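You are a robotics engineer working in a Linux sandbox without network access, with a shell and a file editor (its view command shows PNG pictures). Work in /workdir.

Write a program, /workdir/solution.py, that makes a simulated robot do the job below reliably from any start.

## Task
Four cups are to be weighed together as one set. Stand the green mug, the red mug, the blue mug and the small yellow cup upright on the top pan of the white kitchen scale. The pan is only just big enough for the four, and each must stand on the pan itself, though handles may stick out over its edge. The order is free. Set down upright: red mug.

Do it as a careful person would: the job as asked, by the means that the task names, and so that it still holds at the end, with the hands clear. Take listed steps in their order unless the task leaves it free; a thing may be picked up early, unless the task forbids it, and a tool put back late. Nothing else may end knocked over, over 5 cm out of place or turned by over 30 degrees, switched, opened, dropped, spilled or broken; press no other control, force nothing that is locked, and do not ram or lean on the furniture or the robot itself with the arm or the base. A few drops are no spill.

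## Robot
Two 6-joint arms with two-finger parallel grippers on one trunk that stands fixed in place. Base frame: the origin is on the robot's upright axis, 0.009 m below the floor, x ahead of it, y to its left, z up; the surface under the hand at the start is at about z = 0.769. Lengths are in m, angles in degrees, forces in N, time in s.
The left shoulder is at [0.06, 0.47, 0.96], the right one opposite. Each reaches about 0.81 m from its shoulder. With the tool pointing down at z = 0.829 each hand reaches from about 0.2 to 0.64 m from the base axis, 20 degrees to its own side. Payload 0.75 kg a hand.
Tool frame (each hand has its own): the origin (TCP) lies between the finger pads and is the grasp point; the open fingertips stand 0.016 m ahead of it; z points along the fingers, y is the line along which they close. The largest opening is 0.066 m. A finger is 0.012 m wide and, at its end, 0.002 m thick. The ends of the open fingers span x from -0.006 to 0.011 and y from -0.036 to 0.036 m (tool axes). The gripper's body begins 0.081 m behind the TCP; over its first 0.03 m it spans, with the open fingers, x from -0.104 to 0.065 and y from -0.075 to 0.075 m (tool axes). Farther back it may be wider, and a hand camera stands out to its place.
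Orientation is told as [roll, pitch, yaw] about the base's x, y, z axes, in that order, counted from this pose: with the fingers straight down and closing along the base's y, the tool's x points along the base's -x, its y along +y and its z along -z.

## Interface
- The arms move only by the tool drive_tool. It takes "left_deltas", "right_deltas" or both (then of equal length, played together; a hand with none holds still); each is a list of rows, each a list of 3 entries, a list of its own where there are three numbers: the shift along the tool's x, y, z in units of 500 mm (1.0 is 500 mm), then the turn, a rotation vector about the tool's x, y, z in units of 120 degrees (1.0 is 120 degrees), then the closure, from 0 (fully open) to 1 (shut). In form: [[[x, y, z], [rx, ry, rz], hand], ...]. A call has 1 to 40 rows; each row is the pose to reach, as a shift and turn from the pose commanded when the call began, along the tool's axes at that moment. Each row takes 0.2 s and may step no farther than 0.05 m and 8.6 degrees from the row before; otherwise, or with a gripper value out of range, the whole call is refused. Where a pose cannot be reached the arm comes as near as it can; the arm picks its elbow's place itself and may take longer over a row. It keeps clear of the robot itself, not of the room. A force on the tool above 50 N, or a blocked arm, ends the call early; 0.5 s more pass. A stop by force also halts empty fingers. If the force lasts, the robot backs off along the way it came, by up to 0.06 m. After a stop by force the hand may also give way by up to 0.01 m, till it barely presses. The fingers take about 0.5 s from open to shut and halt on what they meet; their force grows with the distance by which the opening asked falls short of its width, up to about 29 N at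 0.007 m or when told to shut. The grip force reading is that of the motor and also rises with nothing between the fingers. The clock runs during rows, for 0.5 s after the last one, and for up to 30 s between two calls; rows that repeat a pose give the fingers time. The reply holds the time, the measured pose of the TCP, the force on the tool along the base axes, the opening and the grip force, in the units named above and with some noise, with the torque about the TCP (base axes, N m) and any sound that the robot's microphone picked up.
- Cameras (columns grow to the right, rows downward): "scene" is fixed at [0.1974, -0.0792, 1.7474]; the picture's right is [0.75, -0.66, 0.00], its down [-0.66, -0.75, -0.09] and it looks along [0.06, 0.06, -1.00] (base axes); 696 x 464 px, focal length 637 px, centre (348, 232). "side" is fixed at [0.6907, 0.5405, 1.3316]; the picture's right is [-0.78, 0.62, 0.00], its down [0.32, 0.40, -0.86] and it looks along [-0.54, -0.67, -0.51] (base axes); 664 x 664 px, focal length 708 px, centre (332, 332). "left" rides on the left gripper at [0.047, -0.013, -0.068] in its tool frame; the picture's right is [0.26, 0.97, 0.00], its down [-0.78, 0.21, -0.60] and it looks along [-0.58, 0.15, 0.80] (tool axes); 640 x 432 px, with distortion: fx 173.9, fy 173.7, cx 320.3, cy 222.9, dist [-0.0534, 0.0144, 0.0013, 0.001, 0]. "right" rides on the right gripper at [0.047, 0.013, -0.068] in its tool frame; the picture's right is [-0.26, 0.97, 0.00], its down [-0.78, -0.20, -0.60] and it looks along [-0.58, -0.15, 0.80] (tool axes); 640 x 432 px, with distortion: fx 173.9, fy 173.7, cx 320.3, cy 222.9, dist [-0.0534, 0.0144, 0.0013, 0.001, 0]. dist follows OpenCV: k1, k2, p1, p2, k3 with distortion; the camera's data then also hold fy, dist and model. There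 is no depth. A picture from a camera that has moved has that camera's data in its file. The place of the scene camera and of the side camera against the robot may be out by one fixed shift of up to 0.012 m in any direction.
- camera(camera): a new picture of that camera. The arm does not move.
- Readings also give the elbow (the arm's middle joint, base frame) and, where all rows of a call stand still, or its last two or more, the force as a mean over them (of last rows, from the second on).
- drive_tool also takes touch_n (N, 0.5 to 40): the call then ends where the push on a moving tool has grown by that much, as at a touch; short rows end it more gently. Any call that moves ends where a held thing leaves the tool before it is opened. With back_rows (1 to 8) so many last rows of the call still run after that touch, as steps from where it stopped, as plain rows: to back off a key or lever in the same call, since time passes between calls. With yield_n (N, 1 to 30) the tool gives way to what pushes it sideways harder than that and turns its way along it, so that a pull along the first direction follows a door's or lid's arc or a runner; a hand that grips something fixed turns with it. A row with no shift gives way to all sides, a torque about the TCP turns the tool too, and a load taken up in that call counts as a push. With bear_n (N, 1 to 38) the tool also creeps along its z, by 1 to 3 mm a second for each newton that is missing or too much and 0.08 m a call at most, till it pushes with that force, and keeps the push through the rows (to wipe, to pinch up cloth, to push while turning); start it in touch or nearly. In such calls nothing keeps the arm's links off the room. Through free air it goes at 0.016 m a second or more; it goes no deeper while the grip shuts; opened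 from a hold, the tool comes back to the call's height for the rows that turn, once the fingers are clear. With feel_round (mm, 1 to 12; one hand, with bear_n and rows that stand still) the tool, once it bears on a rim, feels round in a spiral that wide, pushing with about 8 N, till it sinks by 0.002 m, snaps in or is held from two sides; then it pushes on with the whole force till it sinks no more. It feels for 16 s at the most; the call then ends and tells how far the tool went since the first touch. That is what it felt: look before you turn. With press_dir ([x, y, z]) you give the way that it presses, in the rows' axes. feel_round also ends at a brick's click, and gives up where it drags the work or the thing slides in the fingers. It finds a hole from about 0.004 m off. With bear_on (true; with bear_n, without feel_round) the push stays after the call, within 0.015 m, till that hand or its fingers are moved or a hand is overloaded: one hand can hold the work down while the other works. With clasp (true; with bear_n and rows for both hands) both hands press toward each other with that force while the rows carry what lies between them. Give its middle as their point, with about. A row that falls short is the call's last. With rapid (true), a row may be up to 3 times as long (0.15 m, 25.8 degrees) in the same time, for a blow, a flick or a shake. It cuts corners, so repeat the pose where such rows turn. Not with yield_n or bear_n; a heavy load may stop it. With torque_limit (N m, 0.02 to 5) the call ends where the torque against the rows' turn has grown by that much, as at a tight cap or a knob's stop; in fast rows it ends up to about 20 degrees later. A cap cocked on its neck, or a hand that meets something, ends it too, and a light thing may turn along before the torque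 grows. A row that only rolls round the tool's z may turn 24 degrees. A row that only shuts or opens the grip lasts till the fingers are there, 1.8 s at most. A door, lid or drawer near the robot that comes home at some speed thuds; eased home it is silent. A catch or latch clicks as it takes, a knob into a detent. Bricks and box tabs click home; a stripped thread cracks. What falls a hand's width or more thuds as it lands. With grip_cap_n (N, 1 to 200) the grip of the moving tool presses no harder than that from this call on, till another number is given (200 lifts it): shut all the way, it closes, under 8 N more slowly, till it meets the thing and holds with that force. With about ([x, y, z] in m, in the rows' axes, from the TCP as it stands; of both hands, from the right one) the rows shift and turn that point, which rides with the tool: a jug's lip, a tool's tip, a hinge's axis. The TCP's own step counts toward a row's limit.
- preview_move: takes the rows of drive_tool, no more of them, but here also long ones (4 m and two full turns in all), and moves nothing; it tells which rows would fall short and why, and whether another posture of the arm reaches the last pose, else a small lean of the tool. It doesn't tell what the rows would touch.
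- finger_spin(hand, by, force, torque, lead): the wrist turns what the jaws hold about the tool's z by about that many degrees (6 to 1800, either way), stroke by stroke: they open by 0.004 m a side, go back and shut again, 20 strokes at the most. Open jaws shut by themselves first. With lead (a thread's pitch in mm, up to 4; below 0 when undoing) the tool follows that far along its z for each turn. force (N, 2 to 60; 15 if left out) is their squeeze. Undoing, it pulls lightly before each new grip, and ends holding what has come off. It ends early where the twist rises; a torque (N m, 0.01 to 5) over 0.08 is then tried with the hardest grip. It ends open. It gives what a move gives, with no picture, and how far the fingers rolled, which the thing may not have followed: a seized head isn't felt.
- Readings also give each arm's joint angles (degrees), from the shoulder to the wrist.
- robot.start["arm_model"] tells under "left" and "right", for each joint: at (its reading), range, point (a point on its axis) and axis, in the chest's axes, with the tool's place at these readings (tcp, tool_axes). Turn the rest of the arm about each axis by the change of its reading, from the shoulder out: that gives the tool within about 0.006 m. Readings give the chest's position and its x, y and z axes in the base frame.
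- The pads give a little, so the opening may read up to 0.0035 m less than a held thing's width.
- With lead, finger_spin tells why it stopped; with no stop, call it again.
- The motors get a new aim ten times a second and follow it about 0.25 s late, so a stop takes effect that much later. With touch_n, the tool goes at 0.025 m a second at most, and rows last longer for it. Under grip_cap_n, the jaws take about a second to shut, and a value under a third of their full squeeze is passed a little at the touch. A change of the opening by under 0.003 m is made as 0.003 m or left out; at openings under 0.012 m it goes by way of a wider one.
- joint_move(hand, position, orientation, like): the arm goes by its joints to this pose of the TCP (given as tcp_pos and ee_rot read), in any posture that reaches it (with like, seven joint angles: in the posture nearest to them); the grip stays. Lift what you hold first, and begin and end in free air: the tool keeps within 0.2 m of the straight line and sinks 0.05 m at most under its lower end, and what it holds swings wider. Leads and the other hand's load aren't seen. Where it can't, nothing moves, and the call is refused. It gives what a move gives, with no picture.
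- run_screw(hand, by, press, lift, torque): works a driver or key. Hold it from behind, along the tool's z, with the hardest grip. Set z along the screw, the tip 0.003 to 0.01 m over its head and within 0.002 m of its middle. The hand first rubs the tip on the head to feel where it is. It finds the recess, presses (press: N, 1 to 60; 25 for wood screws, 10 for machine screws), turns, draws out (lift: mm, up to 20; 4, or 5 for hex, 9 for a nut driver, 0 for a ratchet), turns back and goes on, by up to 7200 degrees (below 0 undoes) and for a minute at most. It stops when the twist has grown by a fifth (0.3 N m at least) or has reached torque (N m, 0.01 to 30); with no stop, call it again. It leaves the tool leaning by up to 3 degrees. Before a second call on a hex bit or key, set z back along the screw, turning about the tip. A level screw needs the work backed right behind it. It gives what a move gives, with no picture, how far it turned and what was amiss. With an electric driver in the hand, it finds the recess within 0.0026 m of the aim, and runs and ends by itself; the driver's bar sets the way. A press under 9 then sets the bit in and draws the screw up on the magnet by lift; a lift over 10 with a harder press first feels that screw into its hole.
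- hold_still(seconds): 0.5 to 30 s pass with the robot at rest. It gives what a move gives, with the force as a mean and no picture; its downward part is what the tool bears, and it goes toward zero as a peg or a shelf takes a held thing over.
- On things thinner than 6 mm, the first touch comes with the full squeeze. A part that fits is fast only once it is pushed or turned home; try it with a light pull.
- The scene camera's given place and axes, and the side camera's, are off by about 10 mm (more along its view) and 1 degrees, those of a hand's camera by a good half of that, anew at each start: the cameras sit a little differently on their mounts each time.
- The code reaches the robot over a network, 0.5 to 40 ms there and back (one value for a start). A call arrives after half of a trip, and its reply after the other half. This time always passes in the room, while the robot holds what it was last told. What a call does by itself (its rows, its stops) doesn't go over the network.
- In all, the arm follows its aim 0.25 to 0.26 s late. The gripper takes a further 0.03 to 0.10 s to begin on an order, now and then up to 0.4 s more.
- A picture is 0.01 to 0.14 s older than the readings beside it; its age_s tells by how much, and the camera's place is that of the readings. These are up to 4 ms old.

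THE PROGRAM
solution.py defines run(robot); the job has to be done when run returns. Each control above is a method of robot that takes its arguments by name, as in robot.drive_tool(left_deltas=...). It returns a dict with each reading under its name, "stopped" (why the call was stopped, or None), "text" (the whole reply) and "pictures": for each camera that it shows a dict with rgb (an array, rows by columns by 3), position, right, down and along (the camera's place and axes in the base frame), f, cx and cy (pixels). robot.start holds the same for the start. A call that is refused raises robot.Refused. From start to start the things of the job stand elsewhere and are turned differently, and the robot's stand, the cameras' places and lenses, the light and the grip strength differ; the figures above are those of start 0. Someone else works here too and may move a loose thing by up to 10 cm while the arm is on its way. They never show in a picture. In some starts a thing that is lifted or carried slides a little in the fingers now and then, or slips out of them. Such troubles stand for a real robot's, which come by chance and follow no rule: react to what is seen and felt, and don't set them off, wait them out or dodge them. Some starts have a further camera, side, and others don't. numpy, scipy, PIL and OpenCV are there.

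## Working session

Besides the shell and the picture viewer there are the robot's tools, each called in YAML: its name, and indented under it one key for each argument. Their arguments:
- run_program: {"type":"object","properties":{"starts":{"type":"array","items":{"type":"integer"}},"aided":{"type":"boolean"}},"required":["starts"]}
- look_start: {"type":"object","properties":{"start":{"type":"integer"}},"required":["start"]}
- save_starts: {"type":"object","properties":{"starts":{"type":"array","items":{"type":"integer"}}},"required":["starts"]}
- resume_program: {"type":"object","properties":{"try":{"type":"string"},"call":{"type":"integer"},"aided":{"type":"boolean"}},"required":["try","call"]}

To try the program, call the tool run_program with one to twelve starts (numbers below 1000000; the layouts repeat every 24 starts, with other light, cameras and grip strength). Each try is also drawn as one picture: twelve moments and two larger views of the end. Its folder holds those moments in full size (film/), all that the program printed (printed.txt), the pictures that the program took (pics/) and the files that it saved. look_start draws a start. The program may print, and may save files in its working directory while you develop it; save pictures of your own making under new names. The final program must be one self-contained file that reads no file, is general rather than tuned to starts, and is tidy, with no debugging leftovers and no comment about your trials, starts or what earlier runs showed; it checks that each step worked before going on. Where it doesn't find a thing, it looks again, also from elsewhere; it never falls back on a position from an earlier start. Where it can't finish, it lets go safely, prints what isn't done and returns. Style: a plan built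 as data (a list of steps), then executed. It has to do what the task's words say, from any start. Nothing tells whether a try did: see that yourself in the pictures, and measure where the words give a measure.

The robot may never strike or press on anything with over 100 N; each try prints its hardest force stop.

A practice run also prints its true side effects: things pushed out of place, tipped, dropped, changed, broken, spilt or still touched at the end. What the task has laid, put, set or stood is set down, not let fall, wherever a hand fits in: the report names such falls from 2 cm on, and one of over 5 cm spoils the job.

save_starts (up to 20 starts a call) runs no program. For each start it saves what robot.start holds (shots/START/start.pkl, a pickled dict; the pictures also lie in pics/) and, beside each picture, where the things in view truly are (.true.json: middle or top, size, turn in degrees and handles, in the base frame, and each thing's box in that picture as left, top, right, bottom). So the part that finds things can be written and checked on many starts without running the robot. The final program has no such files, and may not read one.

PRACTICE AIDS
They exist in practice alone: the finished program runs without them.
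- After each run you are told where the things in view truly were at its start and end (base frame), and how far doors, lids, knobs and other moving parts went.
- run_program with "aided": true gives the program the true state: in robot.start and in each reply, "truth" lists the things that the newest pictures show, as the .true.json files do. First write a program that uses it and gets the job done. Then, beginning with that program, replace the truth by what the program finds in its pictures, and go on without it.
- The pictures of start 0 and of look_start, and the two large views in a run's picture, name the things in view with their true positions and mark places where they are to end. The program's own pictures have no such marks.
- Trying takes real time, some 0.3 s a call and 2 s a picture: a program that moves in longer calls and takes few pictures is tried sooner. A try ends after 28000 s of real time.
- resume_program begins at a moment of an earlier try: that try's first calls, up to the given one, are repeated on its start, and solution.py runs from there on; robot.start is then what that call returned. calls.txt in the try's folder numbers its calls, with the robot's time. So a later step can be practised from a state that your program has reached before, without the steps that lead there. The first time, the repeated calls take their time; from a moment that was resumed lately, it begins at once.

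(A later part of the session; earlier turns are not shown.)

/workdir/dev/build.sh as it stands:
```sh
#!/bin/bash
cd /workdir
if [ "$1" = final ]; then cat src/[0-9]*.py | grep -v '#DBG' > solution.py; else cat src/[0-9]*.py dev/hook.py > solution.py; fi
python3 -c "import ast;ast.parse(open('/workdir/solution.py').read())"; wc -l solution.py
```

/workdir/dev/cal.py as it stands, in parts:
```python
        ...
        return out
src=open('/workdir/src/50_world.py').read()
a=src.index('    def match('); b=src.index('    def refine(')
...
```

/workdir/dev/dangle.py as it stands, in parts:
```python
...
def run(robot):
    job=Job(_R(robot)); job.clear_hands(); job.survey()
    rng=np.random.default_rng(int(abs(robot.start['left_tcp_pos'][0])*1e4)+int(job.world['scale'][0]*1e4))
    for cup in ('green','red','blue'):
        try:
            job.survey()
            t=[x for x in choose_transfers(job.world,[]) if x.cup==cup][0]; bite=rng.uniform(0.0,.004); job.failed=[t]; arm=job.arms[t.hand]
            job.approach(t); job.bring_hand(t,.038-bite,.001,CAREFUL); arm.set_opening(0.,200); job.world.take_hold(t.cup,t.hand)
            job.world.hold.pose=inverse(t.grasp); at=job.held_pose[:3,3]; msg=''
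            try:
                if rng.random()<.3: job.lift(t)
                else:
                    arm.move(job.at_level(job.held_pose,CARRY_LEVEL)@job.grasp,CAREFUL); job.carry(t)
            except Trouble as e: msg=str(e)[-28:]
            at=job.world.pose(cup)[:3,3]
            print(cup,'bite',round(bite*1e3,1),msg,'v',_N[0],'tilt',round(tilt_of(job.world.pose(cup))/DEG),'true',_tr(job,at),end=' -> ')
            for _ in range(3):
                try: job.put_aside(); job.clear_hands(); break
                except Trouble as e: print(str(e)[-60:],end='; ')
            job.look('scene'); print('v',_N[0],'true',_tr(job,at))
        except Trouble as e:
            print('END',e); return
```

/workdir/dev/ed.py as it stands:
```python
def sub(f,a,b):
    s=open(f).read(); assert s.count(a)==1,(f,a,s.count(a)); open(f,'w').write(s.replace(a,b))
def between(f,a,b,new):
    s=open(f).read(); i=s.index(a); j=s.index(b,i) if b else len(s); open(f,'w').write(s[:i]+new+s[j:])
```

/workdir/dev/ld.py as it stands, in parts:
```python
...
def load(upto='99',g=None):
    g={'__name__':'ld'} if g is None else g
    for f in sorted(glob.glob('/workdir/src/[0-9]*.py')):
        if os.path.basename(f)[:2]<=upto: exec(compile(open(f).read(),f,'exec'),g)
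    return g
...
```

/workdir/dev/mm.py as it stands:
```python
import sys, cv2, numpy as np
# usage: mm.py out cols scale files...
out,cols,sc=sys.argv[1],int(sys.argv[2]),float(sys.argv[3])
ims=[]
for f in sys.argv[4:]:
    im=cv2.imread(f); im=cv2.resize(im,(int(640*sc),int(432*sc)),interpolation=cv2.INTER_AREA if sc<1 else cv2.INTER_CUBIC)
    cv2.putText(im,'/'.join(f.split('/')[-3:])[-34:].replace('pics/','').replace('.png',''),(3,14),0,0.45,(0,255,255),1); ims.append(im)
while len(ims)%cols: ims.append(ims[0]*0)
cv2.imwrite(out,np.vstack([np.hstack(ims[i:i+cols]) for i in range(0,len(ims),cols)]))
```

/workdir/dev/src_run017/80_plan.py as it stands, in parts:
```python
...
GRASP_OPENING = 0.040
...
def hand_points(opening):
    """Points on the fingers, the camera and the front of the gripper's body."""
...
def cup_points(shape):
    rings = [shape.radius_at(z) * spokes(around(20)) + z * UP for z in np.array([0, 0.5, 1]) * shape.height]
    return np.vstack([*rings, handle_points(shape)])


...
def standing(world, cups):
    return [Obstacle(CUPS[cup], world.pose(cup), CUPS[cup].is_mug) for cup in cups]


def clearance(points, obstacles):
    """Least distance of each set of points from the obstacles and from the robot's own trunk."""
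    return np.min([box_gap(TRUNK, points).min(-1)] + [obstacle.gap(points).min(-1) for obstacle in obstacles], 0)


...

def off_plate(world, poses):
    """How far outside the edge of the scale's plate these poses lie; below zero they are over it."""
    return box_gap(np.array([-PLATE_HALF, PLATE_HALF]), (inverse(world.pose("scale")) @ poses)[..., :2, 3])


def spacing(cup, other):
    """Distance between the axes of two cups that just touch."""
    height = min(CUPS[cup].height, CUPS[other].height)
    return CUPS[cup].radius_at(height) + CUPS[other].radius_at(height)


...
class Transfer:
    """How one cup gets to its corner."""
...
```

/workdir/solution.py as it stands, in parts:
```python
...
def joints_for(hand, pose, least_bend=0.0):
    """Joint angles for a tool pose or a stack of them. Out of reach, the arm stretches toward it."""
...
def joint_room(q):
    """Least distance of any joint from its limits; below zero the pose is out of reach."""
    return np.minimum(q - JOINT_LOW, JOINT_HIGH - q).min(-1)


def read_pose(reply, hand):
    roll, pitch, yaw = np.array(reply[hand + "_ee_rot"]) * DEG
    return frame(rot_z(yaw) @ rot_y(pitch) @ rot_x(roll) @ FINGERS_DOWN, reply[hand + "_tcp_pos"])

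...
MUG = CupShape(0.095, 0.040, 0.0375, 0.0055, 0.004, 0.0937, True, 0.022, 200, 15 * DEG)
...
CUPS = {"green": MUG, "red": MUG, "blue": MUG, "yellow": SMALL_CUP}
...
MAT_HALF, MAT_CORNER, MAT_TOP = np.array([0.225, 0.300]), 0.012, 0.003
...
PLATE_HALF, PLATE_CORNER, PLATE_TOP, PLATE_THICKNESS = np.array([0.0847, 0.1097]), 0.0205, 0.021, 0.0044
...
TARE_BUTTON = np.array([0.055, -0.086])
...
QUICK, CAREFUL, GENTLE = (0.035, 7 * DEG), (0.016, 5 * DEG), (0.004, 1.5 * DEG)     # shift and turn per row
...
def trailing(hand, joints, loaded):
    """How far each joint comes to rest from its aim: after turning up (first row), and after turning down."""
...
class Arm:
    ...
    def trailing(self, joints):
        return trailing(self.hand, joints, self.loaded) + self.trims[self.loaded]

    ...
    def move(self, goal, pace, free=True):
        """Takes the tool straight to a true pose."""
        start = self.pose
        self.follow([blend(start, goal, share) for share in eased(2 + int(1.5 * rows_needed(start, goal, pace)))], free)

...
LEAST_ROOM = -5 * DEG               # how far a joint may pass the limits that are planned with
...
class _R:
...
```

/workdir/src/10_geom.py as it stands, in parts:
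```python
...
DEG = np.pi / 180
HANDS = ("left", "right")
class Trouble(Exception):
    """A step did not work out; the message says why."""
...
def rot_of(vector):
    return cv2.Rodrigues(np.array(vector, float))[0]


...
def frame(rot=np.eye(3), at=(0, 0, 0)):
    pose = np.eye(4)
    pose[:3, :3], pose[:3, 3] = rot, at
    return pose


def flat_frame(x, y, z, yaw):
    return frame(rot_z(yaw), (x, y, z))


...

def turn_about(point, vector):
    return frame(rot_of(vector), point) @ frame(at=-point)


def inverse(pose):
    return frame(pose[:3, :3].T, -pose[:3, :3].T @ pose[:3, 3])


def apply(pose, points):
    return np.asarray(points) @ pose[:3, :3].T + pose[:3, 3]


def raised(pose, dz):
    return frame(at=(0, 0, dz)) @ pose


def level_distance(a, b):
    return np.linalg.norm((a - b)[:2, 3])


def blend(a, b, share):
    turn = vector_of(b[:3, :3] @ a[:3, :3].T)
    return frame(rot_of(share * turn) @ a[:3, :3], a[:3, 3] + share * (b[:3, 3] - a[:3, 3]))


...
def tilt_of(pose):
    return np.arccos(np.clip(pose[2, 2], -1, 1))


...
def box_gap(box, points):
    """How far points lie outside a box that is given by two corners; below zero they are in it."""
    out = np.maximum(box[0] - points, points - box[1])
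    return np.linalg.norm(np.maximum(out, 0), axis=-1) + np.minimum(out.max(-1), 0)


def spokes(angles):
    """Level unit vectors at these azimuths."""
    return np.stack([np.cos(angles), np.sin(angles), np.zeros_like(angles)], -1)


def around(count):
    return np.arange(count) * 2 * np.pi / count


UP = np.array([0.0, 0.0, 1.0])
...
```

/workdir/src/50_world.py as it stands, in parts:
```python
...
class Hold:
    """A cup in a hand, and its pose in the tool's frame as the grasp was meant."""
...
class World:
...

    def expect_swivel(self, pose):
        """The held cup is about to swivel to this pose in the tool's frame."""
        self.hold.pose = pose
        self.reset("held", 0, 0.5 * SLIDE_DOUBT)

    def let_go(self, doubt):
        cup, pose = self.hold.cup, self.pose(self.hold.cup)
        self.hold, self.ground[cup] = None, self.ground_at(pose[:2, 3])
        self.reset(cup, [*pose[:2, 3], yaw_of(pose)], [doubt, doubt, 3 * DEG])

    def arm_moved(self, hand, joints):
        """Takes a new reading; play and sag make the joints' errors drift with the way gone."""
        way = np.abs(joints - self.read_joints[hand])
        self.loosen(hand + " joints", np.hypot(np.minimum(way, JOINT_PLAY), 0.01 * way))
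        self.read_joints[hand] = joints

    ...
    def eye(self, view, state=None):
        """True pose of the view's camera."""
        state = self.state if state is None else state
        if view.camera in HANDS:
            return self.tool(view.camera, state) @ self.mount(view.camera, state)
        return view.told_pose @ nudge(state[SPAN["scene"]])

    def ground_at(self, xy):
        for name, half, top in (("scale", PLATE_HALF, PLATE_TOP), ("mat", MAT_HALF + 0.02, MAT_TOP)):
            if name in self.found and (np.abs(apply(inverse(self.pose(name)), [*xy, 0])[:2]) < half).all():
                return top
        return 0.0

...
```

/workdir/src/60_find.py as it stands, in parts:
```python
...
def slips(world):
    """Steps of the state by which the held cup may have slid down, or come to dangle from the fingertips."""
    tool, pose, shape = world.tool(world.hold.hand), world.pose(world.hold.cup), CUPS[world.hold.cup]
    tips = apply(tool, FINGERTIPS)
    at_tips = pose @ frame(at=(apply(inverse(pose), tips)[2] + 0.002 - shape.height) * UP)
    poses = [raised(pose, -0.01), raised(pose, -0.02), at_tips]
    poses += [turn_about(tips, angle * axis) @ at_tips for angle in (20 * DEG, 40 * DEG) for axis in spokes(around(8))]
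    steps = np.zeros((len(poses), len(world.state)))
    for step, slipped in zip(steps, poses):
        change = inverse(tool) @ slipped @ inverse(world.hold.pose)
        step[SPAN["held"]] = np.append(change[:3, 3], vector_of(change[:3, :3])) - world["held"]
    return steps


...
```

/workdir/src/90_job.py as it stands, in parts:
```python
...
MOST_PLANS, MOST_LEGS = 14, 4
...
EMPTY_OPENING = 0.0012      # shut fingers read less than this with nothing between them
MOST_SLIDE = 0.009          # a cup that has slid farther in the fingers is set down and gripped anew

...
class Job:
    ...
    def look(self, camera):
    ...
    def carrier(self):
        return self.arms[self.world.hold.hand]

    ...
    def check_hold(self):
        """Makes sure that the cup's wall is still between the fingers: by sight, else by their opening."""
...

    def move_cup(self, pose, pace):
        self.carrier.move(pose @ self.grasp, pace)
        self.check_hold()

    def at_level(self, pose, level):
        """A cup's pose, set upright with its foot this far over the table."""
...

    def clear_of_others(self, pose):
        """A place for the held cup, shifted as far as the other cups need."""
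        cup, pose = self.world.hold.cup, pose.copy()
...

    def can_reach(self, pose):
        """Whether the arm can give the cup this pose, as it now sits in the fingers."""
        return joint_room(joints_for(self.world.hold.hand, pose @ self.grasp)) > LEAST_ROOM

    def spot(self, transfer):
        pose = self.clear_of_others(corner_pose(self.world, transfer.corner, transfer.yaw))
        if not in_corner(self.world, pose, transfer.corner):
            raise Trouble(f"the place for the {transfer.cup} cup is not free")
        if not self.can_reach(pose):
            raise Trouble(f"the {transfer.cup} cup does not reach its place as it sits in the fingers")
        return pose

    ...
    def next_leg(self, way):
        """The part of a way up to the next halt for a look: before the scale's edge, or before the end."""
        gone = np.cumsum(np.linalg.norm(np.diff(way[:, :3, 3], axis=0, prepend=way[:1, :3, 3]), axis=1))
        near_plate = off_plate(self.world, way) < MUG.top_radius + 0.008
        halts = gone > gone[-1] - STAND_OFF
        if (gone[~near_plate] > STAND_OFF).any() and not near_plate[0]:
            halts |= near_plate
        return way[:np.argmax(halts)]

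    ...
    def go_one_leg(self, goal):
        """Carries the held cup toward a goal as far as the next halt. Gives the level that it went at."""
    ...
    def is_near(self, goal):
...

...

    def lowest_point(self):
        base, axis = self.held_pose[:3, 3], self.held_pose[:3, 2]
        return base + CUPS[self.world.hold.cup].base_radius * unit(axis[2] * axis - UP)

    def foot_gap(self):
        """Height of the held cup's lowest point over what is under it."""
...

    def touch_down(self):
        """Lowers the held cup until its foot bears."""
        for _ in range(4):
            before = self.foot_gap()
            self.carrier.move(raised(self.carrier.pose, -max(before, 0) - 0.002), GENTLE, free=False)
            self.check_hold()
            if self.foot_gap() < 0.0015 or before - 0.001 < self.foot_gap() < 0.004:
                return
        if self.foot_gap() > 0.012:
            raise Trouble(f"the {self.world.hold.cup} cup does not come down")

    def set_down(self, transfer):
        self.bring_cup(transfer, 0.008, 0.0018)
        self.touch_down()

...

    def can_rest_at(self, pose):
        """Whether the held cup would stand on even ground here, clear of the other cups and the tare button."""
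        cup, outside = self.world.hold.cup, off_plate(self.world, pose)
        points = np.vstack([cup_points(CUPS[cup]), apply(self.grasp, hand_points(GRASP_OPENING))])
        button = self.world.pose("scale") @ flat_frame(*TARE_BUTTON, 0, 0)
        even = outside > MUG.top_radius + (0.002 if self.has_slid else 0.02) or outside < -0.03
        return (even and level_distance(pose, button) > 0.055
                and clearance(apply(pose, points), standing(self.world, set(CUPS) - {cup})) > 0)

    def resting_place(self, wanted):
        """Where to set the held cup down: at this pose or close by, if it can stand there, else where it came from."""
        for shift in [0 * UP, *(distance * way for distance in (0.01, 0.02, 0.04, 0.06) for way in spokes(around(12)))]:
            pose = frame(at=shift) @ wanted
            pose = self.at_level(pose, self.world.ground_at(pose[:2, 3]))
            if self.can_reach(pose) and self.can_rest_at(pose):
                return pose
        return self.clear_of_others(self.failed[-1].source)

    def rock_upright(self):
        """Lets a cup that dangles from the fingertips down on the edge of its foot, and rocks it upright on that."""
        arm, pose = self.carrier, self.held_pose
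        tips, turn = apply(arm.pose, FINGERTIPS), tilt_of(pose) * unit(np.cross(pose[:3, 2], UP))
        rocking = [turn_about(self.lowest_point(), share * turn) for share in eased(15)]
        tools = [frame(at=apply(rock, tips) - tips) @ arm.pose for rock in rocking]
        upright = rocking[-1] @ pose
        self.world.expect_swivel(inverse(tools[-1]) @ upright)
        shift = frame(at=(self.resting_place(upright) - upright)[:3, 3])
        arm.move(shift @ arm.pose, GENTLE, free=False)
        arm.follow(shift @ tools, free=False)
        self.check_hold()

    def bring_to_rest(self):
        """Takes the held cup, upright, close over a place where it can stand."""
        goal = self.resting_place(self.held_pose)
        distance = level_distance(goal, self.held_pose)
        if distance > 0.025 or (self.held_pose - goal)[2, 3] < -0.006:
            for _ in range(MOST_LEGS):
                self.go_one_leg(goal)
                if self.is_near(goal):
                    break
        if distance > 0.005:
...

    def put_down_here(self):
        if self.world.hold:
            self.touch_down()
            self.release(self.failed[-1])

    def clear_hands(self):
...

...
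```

run_program:
  starts: [89,90,91,92,93]
  aided: true

```text
start 89: the program ran to its end; ended at 207 s after 72 calls; force stops 0; side effects: none; picture: runs/023_start89/film.png
truly, at the start (base frame, m): weighing cup middle [0.303, -0.054, 0.785], turned -175.0 degrees; kitchen scale pan top [0.461, -0.07, 0.781], turned 3.0 degrees; rinsing mug middle [0.313, -0.185, 0.807], turned -87.0 degrees; mug middle [0.321, -0.334, 0.807], turned -87.0 degrees; mug middle [0.294, 0.141, 0.807], turned 93.0 degrees; kitchen scale middle [0.462, -0.088, 0.772], turned 3.0 degrees; kitchen scale tare button middle [0.522, -0.171, 0.782], slid to -0.0 (shut 0.0, open 0.002); cutting mat middle [0.596, -0.071, 0.761], turned -87.0 degrees; plastic lump middle [0.621, -0.05, 0.768]; white bowl middle [0.659, 0.058, 0.793], turned -87.0 degrees; green bowl middle [0.644, -0.198, 0.793], turned -87.0 degrees
truly, at the end (base frame, m): weighing cup middle [0.303, -0.054, 0.785], turned -175.0 degrees; kitchen scale pan top [0.461, -0.07, 0.781], turned 3.0 degrees; rinsing mug middle [0.313, -0.185, 0.807], turned -87.0 degrees; mug middle [0.32, -0.334, 0.807], turned -87.0 degrees; mug middle [0.294, 0.141, 0.807], turned 93.0 degrees; probe thermometer middle [0.572, -0.703, 0.768], turned -87.0 degrees
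truly, parts that move: kitchen scale tare button slides from 0 (shut) to 2 (open) mm: -0 at the start, -0 to -0 on the way, -0 at the end
green bite 2.6 cup is no longer in the hand v 12 tilt 0 true 0 -> v 13 true 0
red bite 2.8 cup is no longer in the hand v 21 tilt 0 true 0 -> v 22 true 0
blue bite 2.3 cup is no longer in the hand v 30 tilt 0 true 0 -> v 31 true 0

start 90: the program ran to its end; ended at 182 s after 66 calls; force stops 0; side effects: none; picture: runs/023_start90/film.png
truly, at the start (base frame, m): weighing cup middle [0.303, 0.055, 0.782], turned -91.0 degrees; kitchen scale pan top [0.457, -0.001, 0.778], turned -1.0 degrees; rinsing mug middle [0.299, -0.103, 0.804], turned -91.0 degrees; mug middle [0.295, -0.253, 0.804], turned -91.0 degrees; mug middle [0.308, 0.167, 0.804], turned -91.0 degrees; kitchen scale middle [0.456, -0.019, 0.769], turned -1.0 degrees; kitchen scale tare button middle [0.509, -0.106, 0.779], slid to -0.0 (shut 0.0, open 0.002); white bowl middle [0.664, 0.111, 0.79], turned -91.0 degrees; cutting mat middle [0.591, -0.012, 0.758], turned -91.0 degrees; plastic lump middle [0.617, 0.006, 0.765]; green bowl middle [0.628, -0.143, 0.79], turned -91.0 degrees; ceramic tile middle [0.596, -0.412, 0.76], turned -86.0 degrees; ball-ended modelling tool middle [0.679, -0.265, 0.764], turned 17.0 degrees; checked tea towel middle [0.655, 0.41, 0.768], its own corners [[0.543, 0.496, 0.76], [0.54, 0.487, 0.766], [0.535, 0.48, 0.772], [0.554, 0.499, 0.775]], 26% lying open; plastic roller middle [0.773, 0.148, 0.773], turned -100.0 degrees; thermometer button middle [0.518, -0.555, 0.773], slid to -0.0 (shut 0.0, open 0.002)
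truly, at the end (base frame, m): weighing cup middle [0.303, 0.055, 0.782], turned -91.0 degrees; kitchen scale pan top [0.457, -0.001, 0.778], turned -1.0 degrees; rinsing mug middle [0.299, -0.096, 0.804], turned -88.0 degrees; mug middle [0.295, -0.253, 0.804], turned -91.0 degrees; mug middle [0.308, 0.167, 0.804], turned -91.0 degrees; thermometer button middle [0.518, -0.555, 0.773], slid to -0.0 (shut 0.0, open 0.002); probe thermometer middle [0.515, -0.64, 0.765], turned -91.0 degrees; heat gun switch middle [0.59, -0.672, 0.819], slid to 0.0 (shut 0.0, open 0.01); heat gun middle [0.589, -0.684, 0.786], turned 89.0 degrees
truly, parts that move: kitchen scale tare button slides from 0 (shut) to 2 (open) mm: -0 at the start, -0 to -0 on the way, -0 at the end; thermometer button slides from 0 (shut) to 2 (open) mm: -0 at the start, -0 to -0 on the way, -0 at the end; heat gun switch slides from 0 (shut) to 10 (open) mm: 0 at the start, 0 to 0 on the way, 0 at the end
green bite 2.0 cup is no longer in the hand v 9 tilt 0 true 0 -> v 10 true 0
red bite 2.1 cup is no longer in the hand v 16 tilt 0 true 0 -> v 17 true 0
blue bite 3.8 cup is no longer in the hand v 26 tilt 0 true 0 -> v 27 true 0

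start 91: the program ran to its end; ended at 155 s after 65 calls; force stops 0; side effects: none; picture: runs/023_start91/film.png
truly, at the start (base frame, m): weighing cup middle [0.505, -0.507, 0.787], turned 133.0 degrees; kitchen scale pan top [0.547, -0.692, 0.783], turned -47.0 degrees; rinsing mug middle [0.364, -0.65, 0.809], turned -137.0 degrees; mug middle [0.254, -0.751, 0.809], turned -137.0 degrees; mug middle [0.603, -0.429, 0.809], turned 43.0 degrees
truly, at the end (base frame, m): weighing cup middle [0.505, -0.507, 0.787], turned 133.0 degrees; kitchen scale pan top [0.547, -0.692, 0.783], turned -47.0 degrees; rinsing mug middle [0.364, -0.65, 0.809], turned -137.0 degrees; mug middle [0.254, -0.751, 0.809], turned -138.0 degrees; mug middle [0.603, -0.429, 0.809], turned 43.0 degrees
truly, parts that move: kitchen scale tare button slides from 0 (shut) to 2 (open) mm: -0 at the start, -0 to -0 on the way, -0 at the end
green bite 3.3 cup is no longer in the hand v 10 tilt 0 true 0 -> v 11 true 0
red bite 2.4 pose is now the measured one v 15 tilt 0 true 0 -> v 16 true 0
blue bite 1.2 cup is no longer in the hand v 24 tilt 0 true 0 -> v 25 true 0

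start 92: the program ran to its end; ended at 161 s after 77 calls; force stops 0; side effects: none; picture: runs/023_start92/film.png
truly, at the start (base frame, m): weighing cup middle [0.251, 0.034, 0.778], turned -177.0 degrees; kitchen scale pan top [0.443, 0.04, 0.774], turned 5.0 degrees; rinsing mug middle [0.297, -0.078, 0.8], turned -85.0 degrees; mug middle [0.309, -0.228, 0.8], turned -85.0 degrees; mug middle [0.269, 0.222, 0.8], turned 5.0 degrees; kitchen scale middle [0.444, 0.022, 0.765], turned 5.0 degrees; white bowl middle [0.637, 0.173, 0.786], turned -85.0 degrees; cutting mat middle [0.578, 0.042, 0.754], turned -85.0 degrees; plastic lump middle [0.602, 0.063, 0.761]; kitchen scale tare button middle [0.506, -0.06, 0.775], slid to -0.0 (shut 0.0, open 0.002); checked tea towel middle [0.597, 0.469, 0.764], its own corners [[0.476, 0.543, 0.756], [0.475, 0.533, 0.762], [0.47, 0.526, 0.768], [0.487, 0.547, 0.771]], 26% lying open; plastic roller middle [0.741, 0.221, 0.769], turned -94.0 degrees; green bowl middle [0.628, -0.084, 0.786], turned -85.0 degrees
truly, at the end (base frame, m): weighing cup middle [0.251, 0.034, 0.778], turned -177.0 degrees; kitchen scale pan top [0.443, 0.04, 0.774], turned 5.0 degrees; rinsing mug middle [0.326, -0.054, 0.8], turned -82.0 degrees; mug middle [0.301, -0.239, 0.8], turned -84.0 degrees; mug middle [0.269, 0.222, 0.8], turned 5.0 degrees; thermometer button middle [0.562, -0.505, 0.769], slid to -0.0 (shut 0.0, open 0.002); probe thermometer middle [0.569, -0.59, 0.761], turned -85.0 degrees; spoon middle [0.541, 0.687, 0.762], turned -4.0 degrees
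truly, parts that move: kitchen scale tare button slides from 0 (shut) to 2 (open) mm: -0 at the start, -0 to -0 on the way, -0 at the end; thermometer button slides from 0 (shut) to 2 (open) mm: -0 at the start, -0 to -0 on the way, -0 at the end; heat gun switch slides from 0 (shut) to 10 (open) mm: 0 at the start, 0 to 0 on the way, 0 at the end
green bite 0.2 cup is no longer in the hand v 10 tilt 0 true 0 -> v 11 true 0
red bite 3.5 pose is now the measured one v 19 tilt 0 true 0 -> v 20 true 0
blue bite 3.5 pose is now the measured one v 28 tilt 0 true 0 -> v 29 true 0

start 93: the program ran to its end; ended at 172 s after 69 calls; force stops 0; side effects: none; picture: runs/023_start93/film.png
truly, at the start (base frame, m): weighing cup middle [0.456, 0.581, 0.789], turned -38.0 degrees; kitchen scale pan top [0.593, 0.671, 0.785], turned 52.0 degrees; rinsing mug middle [0.542, 0.476, 0.811], turned 141.0 degrees; mug middle [0.697, 0.391, 0.811], turned -38.0 degrees; mug middle [0.324, 0.685, 0.811], turned 142.0 degrees
truly, at the end (base frame, m): weighing cup middle [0.456, 0.581, 0.789], turned -38.0 degrees; kitchen scale pan top [0.593, 0.671, 0.785], turned 52.0 degrees; rinsing mug middle [0.527, 0.476, 0.811], turned 161.0 degrees; mug middle [0.696, 0.396, 0.811], turned -28.0 degrees; mug middle [0.324, 0.685, 0.811], turned 142.0 degrees
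truly, parts that move: kitchen scale tare button slides from 0 (shut) to 2 (open) mm: -0 at the start, -0 to -0 on the way, -0 at the end
green bite 0.4 cup is no longer in the hand v 12 tilt 0 true 0 -> v 13 true 0
red bite 3.5 pose is now the measured one v 17 tilt 0 true 0 -> v 18 true 0
blue bite 2.7 cup is no longer in the hand v 27 tilt 0 true 0 -> v 28 true 0
```

```bash
cd /workdir && sed -i 's/rng.uniform(0.0,.004)/rng.uniform(0.0045,.011)/' dev/dangle.py && dev/build.sh && cat dev/dangle.py >> solution.py
```

```text
1905 solution.py
```

run_program:
  starts: [89,91,93]
  aided: true

```text
start 89: the program ran to its end; ended at 39 s after 14 calls; force stops 0; side effects: none; picture: runs/024_start89/film.png
truly, at the start (base frame, m): weighing cup middle [0.303, -0.054, 0.785], turned -175.0 degrees; kitchen scale pan top [0.461, -0.07, 0.781], turned 3.0 degrees; rinsing mug middle [0.313, -0.185, 0.807], turned -87.0 degrees; mug middle [0.321, -0.334, 0.807], turned -87.0 degrees; mug middle [0.294, 0.141, 0.807], turned 93.0 degrees; kitchen scale middle [0.462, -0.088, 0.772], turned 3.0 degrees; kitchen scale tare button middle [0.522, -0.171, 0.782], slid to -0.0 (shut 0.0, open 0.002); cutting mat middle [0.596, -0.071, 0.761], turned -87.0 degrees; plastic lump middle [0.621, -0.05, 0.768]; white bowl middle [0.659, 0.058, 0.793], turned -87.0 degrees; green bowl middle [0.644, -0.198, 0.793], turned -87.0 degrees
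truly, at the end (base frame, m): weighing cup middle [0.303, -0.054, 0.785], turned -175.0 degrees; kitchen scale pan top [0.461, -0.07, 0.781], turned 3.0 degrees; rinsing mug middle [0.313, -0.185, 0.807], turned -87.0 degrees; mug middle [0.321, -0.334, 0.807], turned -87.0 degrees; mug middle [0.294, 0.081, 0.807], turned 93.0 degrees; kitchen scale middle [0.462, -0.088, 0.772], turned 3.0 degrees; kitchen scale tare button middle [0.522, -0.171, 0.782], slid to -0.0 (shut 0.0, open 0.002); cutting mat middle [0.596, -0.071, 0.761], turned -87.0 degrees; plastic lump middle [0.621, -0.05, 0.768]; white bowl middle [0.659, 0.058, 0.793], turned -87.0 degrees
truly, parts that move: kitchen scale tare button slides from 0 (shut) to 2 (open) mm: -0 at the start, -0 to -0 on the way, -0 at the end
END the green cup has been moved

start 91: the program ran to its end; ended at 173 s after 81 calls; force stops 0; side effects: rinsing mug tipped; rinsing mug was dropped, not set down; picture: runs/024_start91/film.png
truly, at the start (base frame, m): weighing cup middle [0.505, -0.507, 0.787], turned 133.0 degrees; kitchen scale pan top [0.547, -0.692, 0.783], turned -47.0 degrees; rinsing mug middle [0.364, -0.65, 0.809], turned -137.0 degrees; mug middle [0.254, -0.751, 0.809], turned -137.0 degrees; mug middle [0.603, -0.429, 0.809], turned 43.0 degrees
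truly, at the end (base frame, m): weighing cup middle [0.505, -0.507, 0.787], turned 133.0 degrees; kitchen scale pan top [0.547, -0.692, 0.783], turned -47.0 degrees; rinsing mug middle [0.735, -0.903, 0.032], turned 125.0 degrees; mug middle [0.26, -0.745, 0.809], turned -160.0 degrees; mug middle [0.603, -0.424, 0.809], turned 47.0 degrees
truly, parts that move: kitchen scale tare button slides from 0 (shut) to 2 (open) mm: -0 at the start, -0 to -0 on the way, -0 at the end
green bite 5.7  cup has slid in the fingers v 10 tilt 2 true 2 -> v 15 true 0
red bite 10.8 pose is now the measured one v 19 tilt 0 true 0 -> v 20 true 0
blue bite 9.4  cup has slid in the fingers v 26 tilt 30 true 30 -> v 34 true 0

start 93: the program ran to its end; ended at 173 s after 91 calls; force stops 0; side effects: none; picture: runs/024_start93/film.png
truly, at the start (base frame, m): weighing cup middle [0.456, 0.581, 0.789], turned -38.0 degrees; kitchen scale pan top [0.593, 0.671, 0.785], turned 52.0 degrees; rinsing mug middle [0.542, 0.476, 0.811], turned 141.0 degrees; mug middle [0.697, 0.391, 0.811], turned -38.0 degrees; mug middle [0.324, 0.685, 0.811], turned 142.0 degrees
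truly, at the end (base frame, m): weighing cup middle [0.456, 0.581, 0.789], turned -38.0 degrees; kitchen scale pan top [0.593, 0.671, 0.785], turned 52.0 degrees; rinsing mug middle [0.557, 0.509, 0.811], turned -180.0 degrees; mug middle [0.685, 0.471, 0.814], turned -26.0 degrees; mug middle [0.409, 0.688, 0.813], turned 123.0 degrees
truly, parts that move: kitchen scale tare button slides from 0 (shut) to 2 (open) mm: -0 at the start, -0 to -0 on the way, -0 at the end
green bite 5.2  cup has slid in the fingers v 9 tilt 14 true 14 -> v 15 true 4
red bite 10.1  cup has slid in the fingers v 24 tilt 2 true 2 -> v 30 true 4
blue bite 9.0  cup has slid in the fingers v 37 tilt 2 true 2 -> v 43 true 0
```

```bash
cd /workdir && sed -n '/v25 /,$p' runs/024_start91/trace.txt | cut -c1-230; python3 dev/mm.py /tmp/m.png 3 0.66 runs/024_start91/v0{26,27,28,29,30,31,32,33,34}.jpg
```

```text
  v25 s [b161:0.1 g156:0.6 m483:0.9 r159:0.9 s250:0.9 y90:1.0] miss= held=[0. 0. 0. 0. 0. 0.] tilt=0.6 sc=[-156.2  -87.4   24.7] true=[-152.6  -83.6   -7. ] 2
  mv r n10 dq=[  1.1  18.  -27.1  -8.5  11.6  32.4] miss=[-0.21, -0.49, 0.16, -0.07, 0.26, -0.19] [-1.9 -1.5  3.1] op=0.004 t=134.8
  v26 r [b80:0.9 m149:1.0 r15:0.6 s102:1.0] miss= dT=[-0.3 -0.3  2.3] held=[13.5 -1.8 28.4  7.5 29.1  2.2] tilt=30.0 sc=[-115.3  -59.2   17. ] true=[-91.6 -56.3 -11. ] 30
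TROUBLE the blue cup has slid in the fingers
put_aside
  v27 r [b81:1.0 m136:1.0 r16:0.6 s102:1.0] miss= dT=[-0.  -0.1 -0. ] held=[13.6 -1.8 28.4  7.4 29.1  2.2] tilt=30.1 sc=[-115.3  -59.1   17. ] true=[-91.6 -56.3 -11. ] 30
  mv r n10 dq=[ 1.3  1.2  2.2 -0.9 -3.1  2.3] miss=[0.19, -1.06, -0.55, -0.13, -0.01, -0.06] [ 5.2 -0.3 11.6] op=0.005 t=139.7
  mv r n15 dq=[ 2.9 -6.  11.8 -1.5 -3.5  4.8] miss=[0.13, -0.59, -0.03, -0.27, -0.14, 0.59] [ 1.8 -0.1  4.7] op=0.0034 t=143.6
  v28 r [b82:1.0 m157:1.0 r61:0.9 s86:0.9 y30:1.0] miss= dT=[ 0.1 -0.2 -1.2] held=[-5.2 -0.4  2.1 -4.9 32.8 -2.7] tilt=32.7 sc=[-174.4  -39.3   -3.8] true=[-149.5  -44.4  -28. ] 33
  mv r n3 dq=[-0.  -0.3 -0.2  0.1  0.5 -0.2] miss=[0.07, 0.13, 0.01, 0.02, 0.16, 0.3] [-0.7  0.6 -1.1] op=0.0034 t=145.9
  mv r n15 dq=[ 6.5 -5.5  9.  -2.6 -2.3  8.5] miss=[0.08, -0.11, -0.1, -0.23, 0.02, 0.53] [ 0.9 -0.2  1.4] op=0.0034 t=149.8
  v29 r [b83:1.0 g8:1.0 m111:1.0 r67:1.0 s50:1.0 y88:0.8] miss= dT=[-0.6 -0.3 -0.4] held=[-6.3 -0.7  0.1 -5.6 32.2 -2.3] tilt=32.3 sc=[-228.   -25.5   -4.4] true=[-203.7  -30.7  -27. ] 32
  mv r n3 dq=[-0.  -0.4 -0.3  0.2  0.6 -0.3] miss=[0.12, 0.12, -0.0, 0.24, -0.11, 0.27] [ 0.4  1.4 -0.9] op=0.0034 t=152.1
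  mv r n15 dq=[ 7.9 -4.5  7.1 -2.7 -0.6  9.8] miss=[-0.11, 0.0, -0.21, 0.38, 0.04, -0.09] [0.9 0.2 0.7] op=0.0034 t=156.0
  v30 r [b84:1.0 g71:0.8 m43:1.0 r27:1.0 s12:0.8 y110:1.0] miss= dT=[-0.4 -0.6 -0.7] held=[-6.1 -0.5 -0.6 -5.9 31.5 -1.9] tilt=32.1 sc=[-281.3   -9.8   -4.9] true=[-256.6  -15.6  -27. ] 32
  mv r n2 dq=[ 0.   0.3  0.1 -0.1 -0.4  0.2] miss=[0.07, -0.0, -0.05, 0.1, -0.12, 0.28] [0.7 0.8 0.2] op=0.0034 t=158.1
  v31 r [b84:1.0 g71:0.9 m36:1.0 r32:1.0 s10:1.0 y110:1.0] miss= dT=[0.  0.1 0.1] held=[-6.1 -0.6 -0.5 -6.  31.5 -1.9] tilt=32.2 sc=[-281.2   -7.9   -6.9] true=[-256.7  -14.2  -29. ] 32
release blue 3 right 0.6
  REPLY None [('heard', 'thud')]
  v32 r [b66:0.0 g71:0.8 m20:1.0 r40:1.0 s6:1.0 y87:1.0] miss=b dT=[-0.1 -0.1  0.1]
  mv r n8 dq=[-0.2 -7.3 -6.1  3.3 12.8 -5.2] miss=[-0.16, -0.17, 0.39, 0.21, -0.51, -0.25] [-0.6 -0.1 -1. ] op=0.0195 t=164.8
  v33 r [b64:0.0 g131:0.9 m48:1.0 r87:1.0 s42:1.0 y110:1.0] miss=b dT=[-0.2  0.3  0.3]
clear_hands
  mv r n21 dq=[-100.   -13.3  -19.    17.1   39.8  -62.4] miss=[-0.15, -0.11, 0.12, 0.1, -0.11, -0.54] [-0.3  0.3 -0.1] op=0.0195 t=172.5
  v34 s [b158:0.0 g156:0.6 m465:0.9 r164:1.0 s250:1.0 y90:1.0] miss=b
```

View /tmp/m.png

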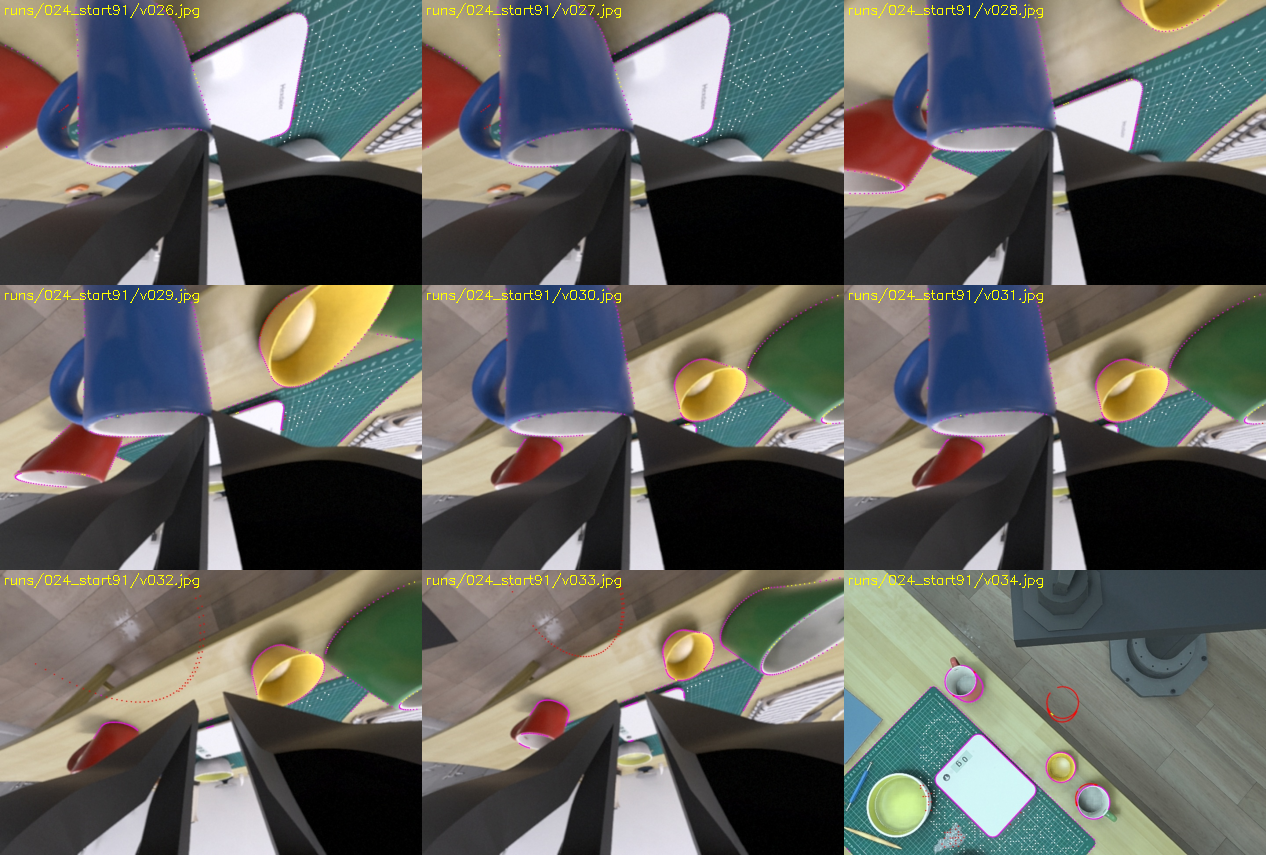

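```bash
cd /workdir && export OMP_NUM_THREADS=1 && python3 - <<'E'
import sys; sys.path.insert(0,'dev')
from ed import *
between('src/50_world.py','    def expect_swivel','    def let_go','')
sub('src/10_geom.py','''def turn_about(point, vector):
    return frame(rot_of(vector), point) @ frame(at=-point)


''','')
sub('src/60_find.py','''    poses += [turn_about(tips, angle * axis) @ at_tips for angle in (20 * DEG, 40 * DEG) for axis in spokes(around(8))]
''','''    poses += [frame(rot_of(angle * axis), tips) @ frame(at=-tips) @ at_tips
              for angle in (20 * DEG, 40 * DEG) for axis in spokes(around(8))]
''')
between('src/80_plan.py','def off_plate','def spacing','''def off_edge(world, name, poses):
    """How far outside the edge of the scale's plate or of the mat these poses lie; below zero they are over it."""
    half = PLATE_HALF if name == "scale" else MAT_HALF
    return box_gap(np.array([-half, half]), (inverse(world.pose(name)) @ poses)[..., :2, 3])


''')
f='src/90_job.py'
sub(f,'near_plate = off_plate(self.world, way)','near_plate = off_edge(self.world, "scale", way)')
between(f,'    def lowest_point','    def touch_down','''    def foot_gap(self, pose):
        """Height of the held cup's lowest point, in this pose, over what is under it."""
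        ground = self.world["table"][0] + self.world.ground_at(pose[:2, 3])
        return pose[2, 3] - CUPS[self.world.hold.cup].base_radius * np.sin(tilt_of(pose)) - ground

''')
between(f,'    def touch_down','    def set_down','''    def touch_down(self):
        """Lowers the held cup until its foot bears."""
        for _ in range(4):
            before = self.foot_gap(self.held_pose)
            self.move_cup(raised(self.held_pose, -max(before, 0) - 0.002), GENTLE, free=False)
            gap = self.foot_gap(self.held_pose)
            if gap < 0.0015 or before - 0.001 < gap < 0.004:
                return
        if gap > 0.012:
            raise Trouble(f"the {self.world.hold.cup} cup does not come down")

''')
sub(f,'''    def move_cup(self, pose, pace):
        self.carrier.move(pose @ self.grasp, pace)
''','''    def move_cup(self, pose, pace, free=True):
        self.carrier.move(pose @ self.grasp, pace, free)
''')
between(f,'    def can_rest_at','    def put_down_here','''    def can_rest_at(self, pose):
        """Whether the held cup would stand on even ground here, clear of the other cups and the tare button.
        The table is only known to go on as far from the mat as the cup has stood."""
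        world, cup = self.world, self.world.hold.cup
        outside = off_edge(world, "scale", pose)
        even = outside > MUG.top_radius + (0.002 if self.has_slid else 0.02) or outside < -0.03
        strays = off_edge(world, "mat", pose) > max(off_edge(world, "mat", self.failed[-1].source), 0) + 0.015
        points = np.vstack([cup_points(CUPS[cup]), apply(self.grasp, hand_points(GRASP_OPENING))])
        button = world.pose("scale") @ flat_frame(*TARE_BUTTON, 0, 0)
        return (even and not (strays and "mat" in world.found) and level_distance(pose, button) > 0.055
                and clearance(apply(pose, points), standing(world, set(CUPS) - {cup})) > 0)

    def resting_place(self):
        """Where to set the held cup down: where it is or close by, as upright as the hand gets it, else at its source."""
        shifts = [0 * UP, *(distance * way for distance in (0.01, 0.02, 0.04, 0.06) for way in spokes(around(12)))]
        for share_of_lean, shift in itertools.product((0, 0.25, 0.5), shifts):
            leaning = frame(at=shift) @ self.held_pose
            pose = blend(self.at_level(leaning, 0.0), leaning, share_of_lean)
            pose = raised(pose, -self.foot_gap(pose))
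            if self.can_reach(pose) and self.can_rest_at(pose):
                return pose
        return self.clear_of_others(self.failed[-1].source)

    def bring_to_rest(self):
        """Takes the held cup close over a place where it can stand."""
        goal = self.resting_place()
        distance = level_distance(goal, self.held_pose)
        if distance > 0.025 or (self.held_pose - goal)[2, 3] < -0.006:
            for _ in range(MOST_LEGS):
                self.go_one_leg(goal)
                if self.is_near(goal):
                    break
        if distance > 0.005:
            self.move_cup(raised(goal, max((self.held_pose - goal)[2, 3], 0.006)), GENTLE)
        if self.foot_gap(self.held_pose) > 0.012 or tilt_of(self.held_pose) > 2 * DEG:
            self.move_cup(raised(goal, 0.006), GENTLE)

    def put_aside(self):
        """Sets down a cup that is still held after trouble. One that dangles is not lifted, but rocked onto its foot."""
        if self.world.hold:
            self.check_hold()
            if not self.dangles:
                self.bring_to_rest()
            for _ in range(2):
                if self.dangles:
                    self.move_cup(self.resting_place(), GENTLE, free=False)
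            self.put_down_here()

''')
sub('dev/dangle.py',"print('END',e); return","print('END',e); job.clear_hands()")
E
cat > dev/res102.py <<'E'
import base64,pickle
d=pickle.load(open('runs/019_start102/v042.pkl','rb')); b=base64.b64encode(pickle.dumps((d['world'],d['hold']))).decode()
print(f'''
def run(robot):
    import base64
    ws,h=_pk.loads(base64.b64decode("{b}")); w=World.__new__(World); w.__dict__.update(_pk.loads(ws)); w.hold=Hold(*h); w.debug=[]
    robot=_R(robot); job=Job.__new__(Job); job.robot,job.world=robot,w
    for hand in HANDS: w.arm_moved(hand,joints_for(hand,read_pose(robot.start,hand)))
    job.arms={{hand:Arm(robot,w,hand) for hand in HANDS}}; job.aligned={{'right'}}; job.unseen=set()
    job.failed=[Transfer('red',1,'right',np.eye(4),0,flat_frame(*w['red'][:2],w['table'][0],w['red'][2]),0)]
    for a in job.arms.values(): a.aim=a.joints-a.trailing(a.joints).mean(0)
    job.arms['right'].closure=1.0
    try: job.put_aside()
    except Trouble as e: print(e)
    job.clear_hands(); job.look('scene')
''')
E
dev/build.sh && python3 dev/res102.py >> solution.py
```

```text
1887 solution.py
```

resume_program:
  try: "019_start102"
  call: 31
  aided: true

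```text
start 102: the program ran to its end; ended at 97 s after 9 calls; force stops 0; side effects: none; picture: runs/025_start102/film.png
truly, at the start (base frame, m): weighing cup middle [0.311, -0.085, 0.79], turned -89.0 degrees; kitchen scale pan top [0.475, -0.088, 0.785], turned 2.0 degrees; rinsing mug middle [0.323, -0.198, 0.812], turned -88.0 degrees; mug middle [0.328, -0.348, 0.812], turned -88.0 degrees; mug middle [0.313, 0.127, 0.812], turned 92.0 degrees; kitchen scale middle [0.476, -0.106, 0.776], turned 2.0 degrees; kitchen scale tare button middle [0.533, -0.19, 0.786], slid to -0.0 (shut 0.0, open 0.002); cutting mat middle [0.61, -0.092, 0.766], turned -88.0 degrees; white bowl middle [0.676, 0.036, 0.798], turned -88.0 degrees; plastic lump middle [0.635, -0.072, 0.772]; green bowl middle [0.654, -0.22, 0.798], turned -88.0 degrees
truly, at the end (base frame, m): weighing cup middle [0.311, -0.085, 0.79], turned -89.0 degrees; kitchen scale pan top [0.475, -0.088, 0.785], turned 2.0 degrees; rinsing mug middle [0.323, -0.198, 0.812], turned -88.0 degrees; mug middle [0.352, -0.329, 0.812], turned -89.0 degrees; mug middle [0.313, 0.127, 0.812], turned 92.0 degrees; thermometer button middle [0.567, -0.637, 0.78], slid to -0.0 (shut 0.0, open 0.002); probe thermometer middle [0.57, -0.723, 0.772], turned -88.0 degrees
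truly, parts that move: kitchen scale tare button slides from 0 (shut) to 2 (open) mm: -0 at the start, -0 to -0 on the way, -0 at the end; thermometer button slides from 0 (shut) to 2 (open) mm: -0 at the start, -0 to -0 on the way, -0 at the end
the right wrist cannot turn that far
```

```bash
cd /workdir && cut -c1-230 runs/025_start102/trace.txt
```

```text
put_aside
  v1 r [b119:0.9 g31:1.0 m164:0.8 r116:0.9 s46:1.0] miss= dT=[ 1.4 -0.2 -0.6] held=[ 12.4   8.9  32.1 -17.3  29.6  24.7] tilt=38.1 sc=[-121.4 -214.8    0.7] true=[ -95.4 -201.6  -29. ] 38
  mv r n30 dq=[ -0.  -16.5  32.7  61.8 -37.2 -66.3] miss=[0.63, 0.06, -0.51, 0.09, 0.33, 0.12] [0.3 5.5 2.6] op=0.0042 t=85.2
  v2 r [b81:1.0 g6:1.0 m149:0.7 r115:0.9 s22:0.8 y12:1.0] miss= dT=[ 1.8 -0.5  0.4] held=[ 14.3   9.4  31.5 -20.4  32.1  25.8] tilt=13.1 sc=[-125.1 -211.7  -13.4] true=[-117.5 -209.3  -25. ] 14
TROUBLE the right wrist cannot turn that far
clear_hands
  mv r n7 dq=[  4.  -11.6  -2.3 -48.4   7.1  52.4] miss=[0.19, 1.32, 0.11, 1.47, -0.49, -1.66] [-0.4  1.5 -6.6] op=0.0202 t=89.9
  mv r n24 dq=[-69.5   3.6 -45.7 -31.6  78.3  71.3] miss=[-0.1, -0.01, -0.1, 0.1, -0.08, -0.28] [ 0.4 -0.4  0.6] op=0.0202 t=96.7
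  v3 s [b144:1.0 g159:1.0 m248:1.0 r45:0.0 s240:1.0 y110:0.9] miss= held=[ 14.3   9.4  31.4 -20.4  32.1  25.8] tilt=48.8 sc=[-280.3 -495.8  229.3] true=[-131.  -218.6  -21. ] 0
```

```bash
cd /workdir && export OMP_NUM_THREADS=1 && python3 - <<'E'
import sys; sys.path.insert(0,'dev')
from ed import *
f='src/90_job.py'
between(f,'    def can_reach','    def spot','''    def can_reach(self, pose, most_turn=np.inf):
        """Whether the arm can give the cup this pose, as it now sits in the fingers, turning no joint farther."""
        joints = joints_for(self.world.hold.hand, pose @ self.grasp)
        return joint_room(joints) > LEAST_ROOM and np.abs(joints - self.carrier.joints).max() < most_turn

''')
sub(f,'if self.can_reach(pose) and self.can_rest_at(pose):','if self.can_reach(pose, 80 * DEG) and self.can_rest_at(pose):')
between(f,'    def put_aside','    def put_down_here','''    def put_aside(self):
        """Sets down a cup that is still held after trouble. One that dangles is not lifted, but rocked onto its foot."""
        if self.world.hold:
            self.check_hold()
            if self.dangles:
                self.move_cup(self.resting_place(), GENTLE, free=False)
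            else:
                self.bring_to_rest()
            if tilt_of(self.held_pose) > SAFE_LEAN:
                raise Trouble(f"the {self.world.hold.cup} cup leans too far to be let go")
            self.put_down_here()

''')
sub(f,'MOST_SLIDE = 0.009 ','SAFE_LEAN = 25 * DEG        # from this lean a cup that is let go still rocks back onto its foot\nMOST_SLIDE = 0.009 ')
E
sed -i 's/rng.uniform(0.0045,.011)/rng.uniform(0.005,.0095)/; s/rng.random()<.3/rng.random()<.1/' dev/dangle.py; dev/build.sh && cat dev/dangle.py >> solution.py
```

```text
1890 solution.py
```

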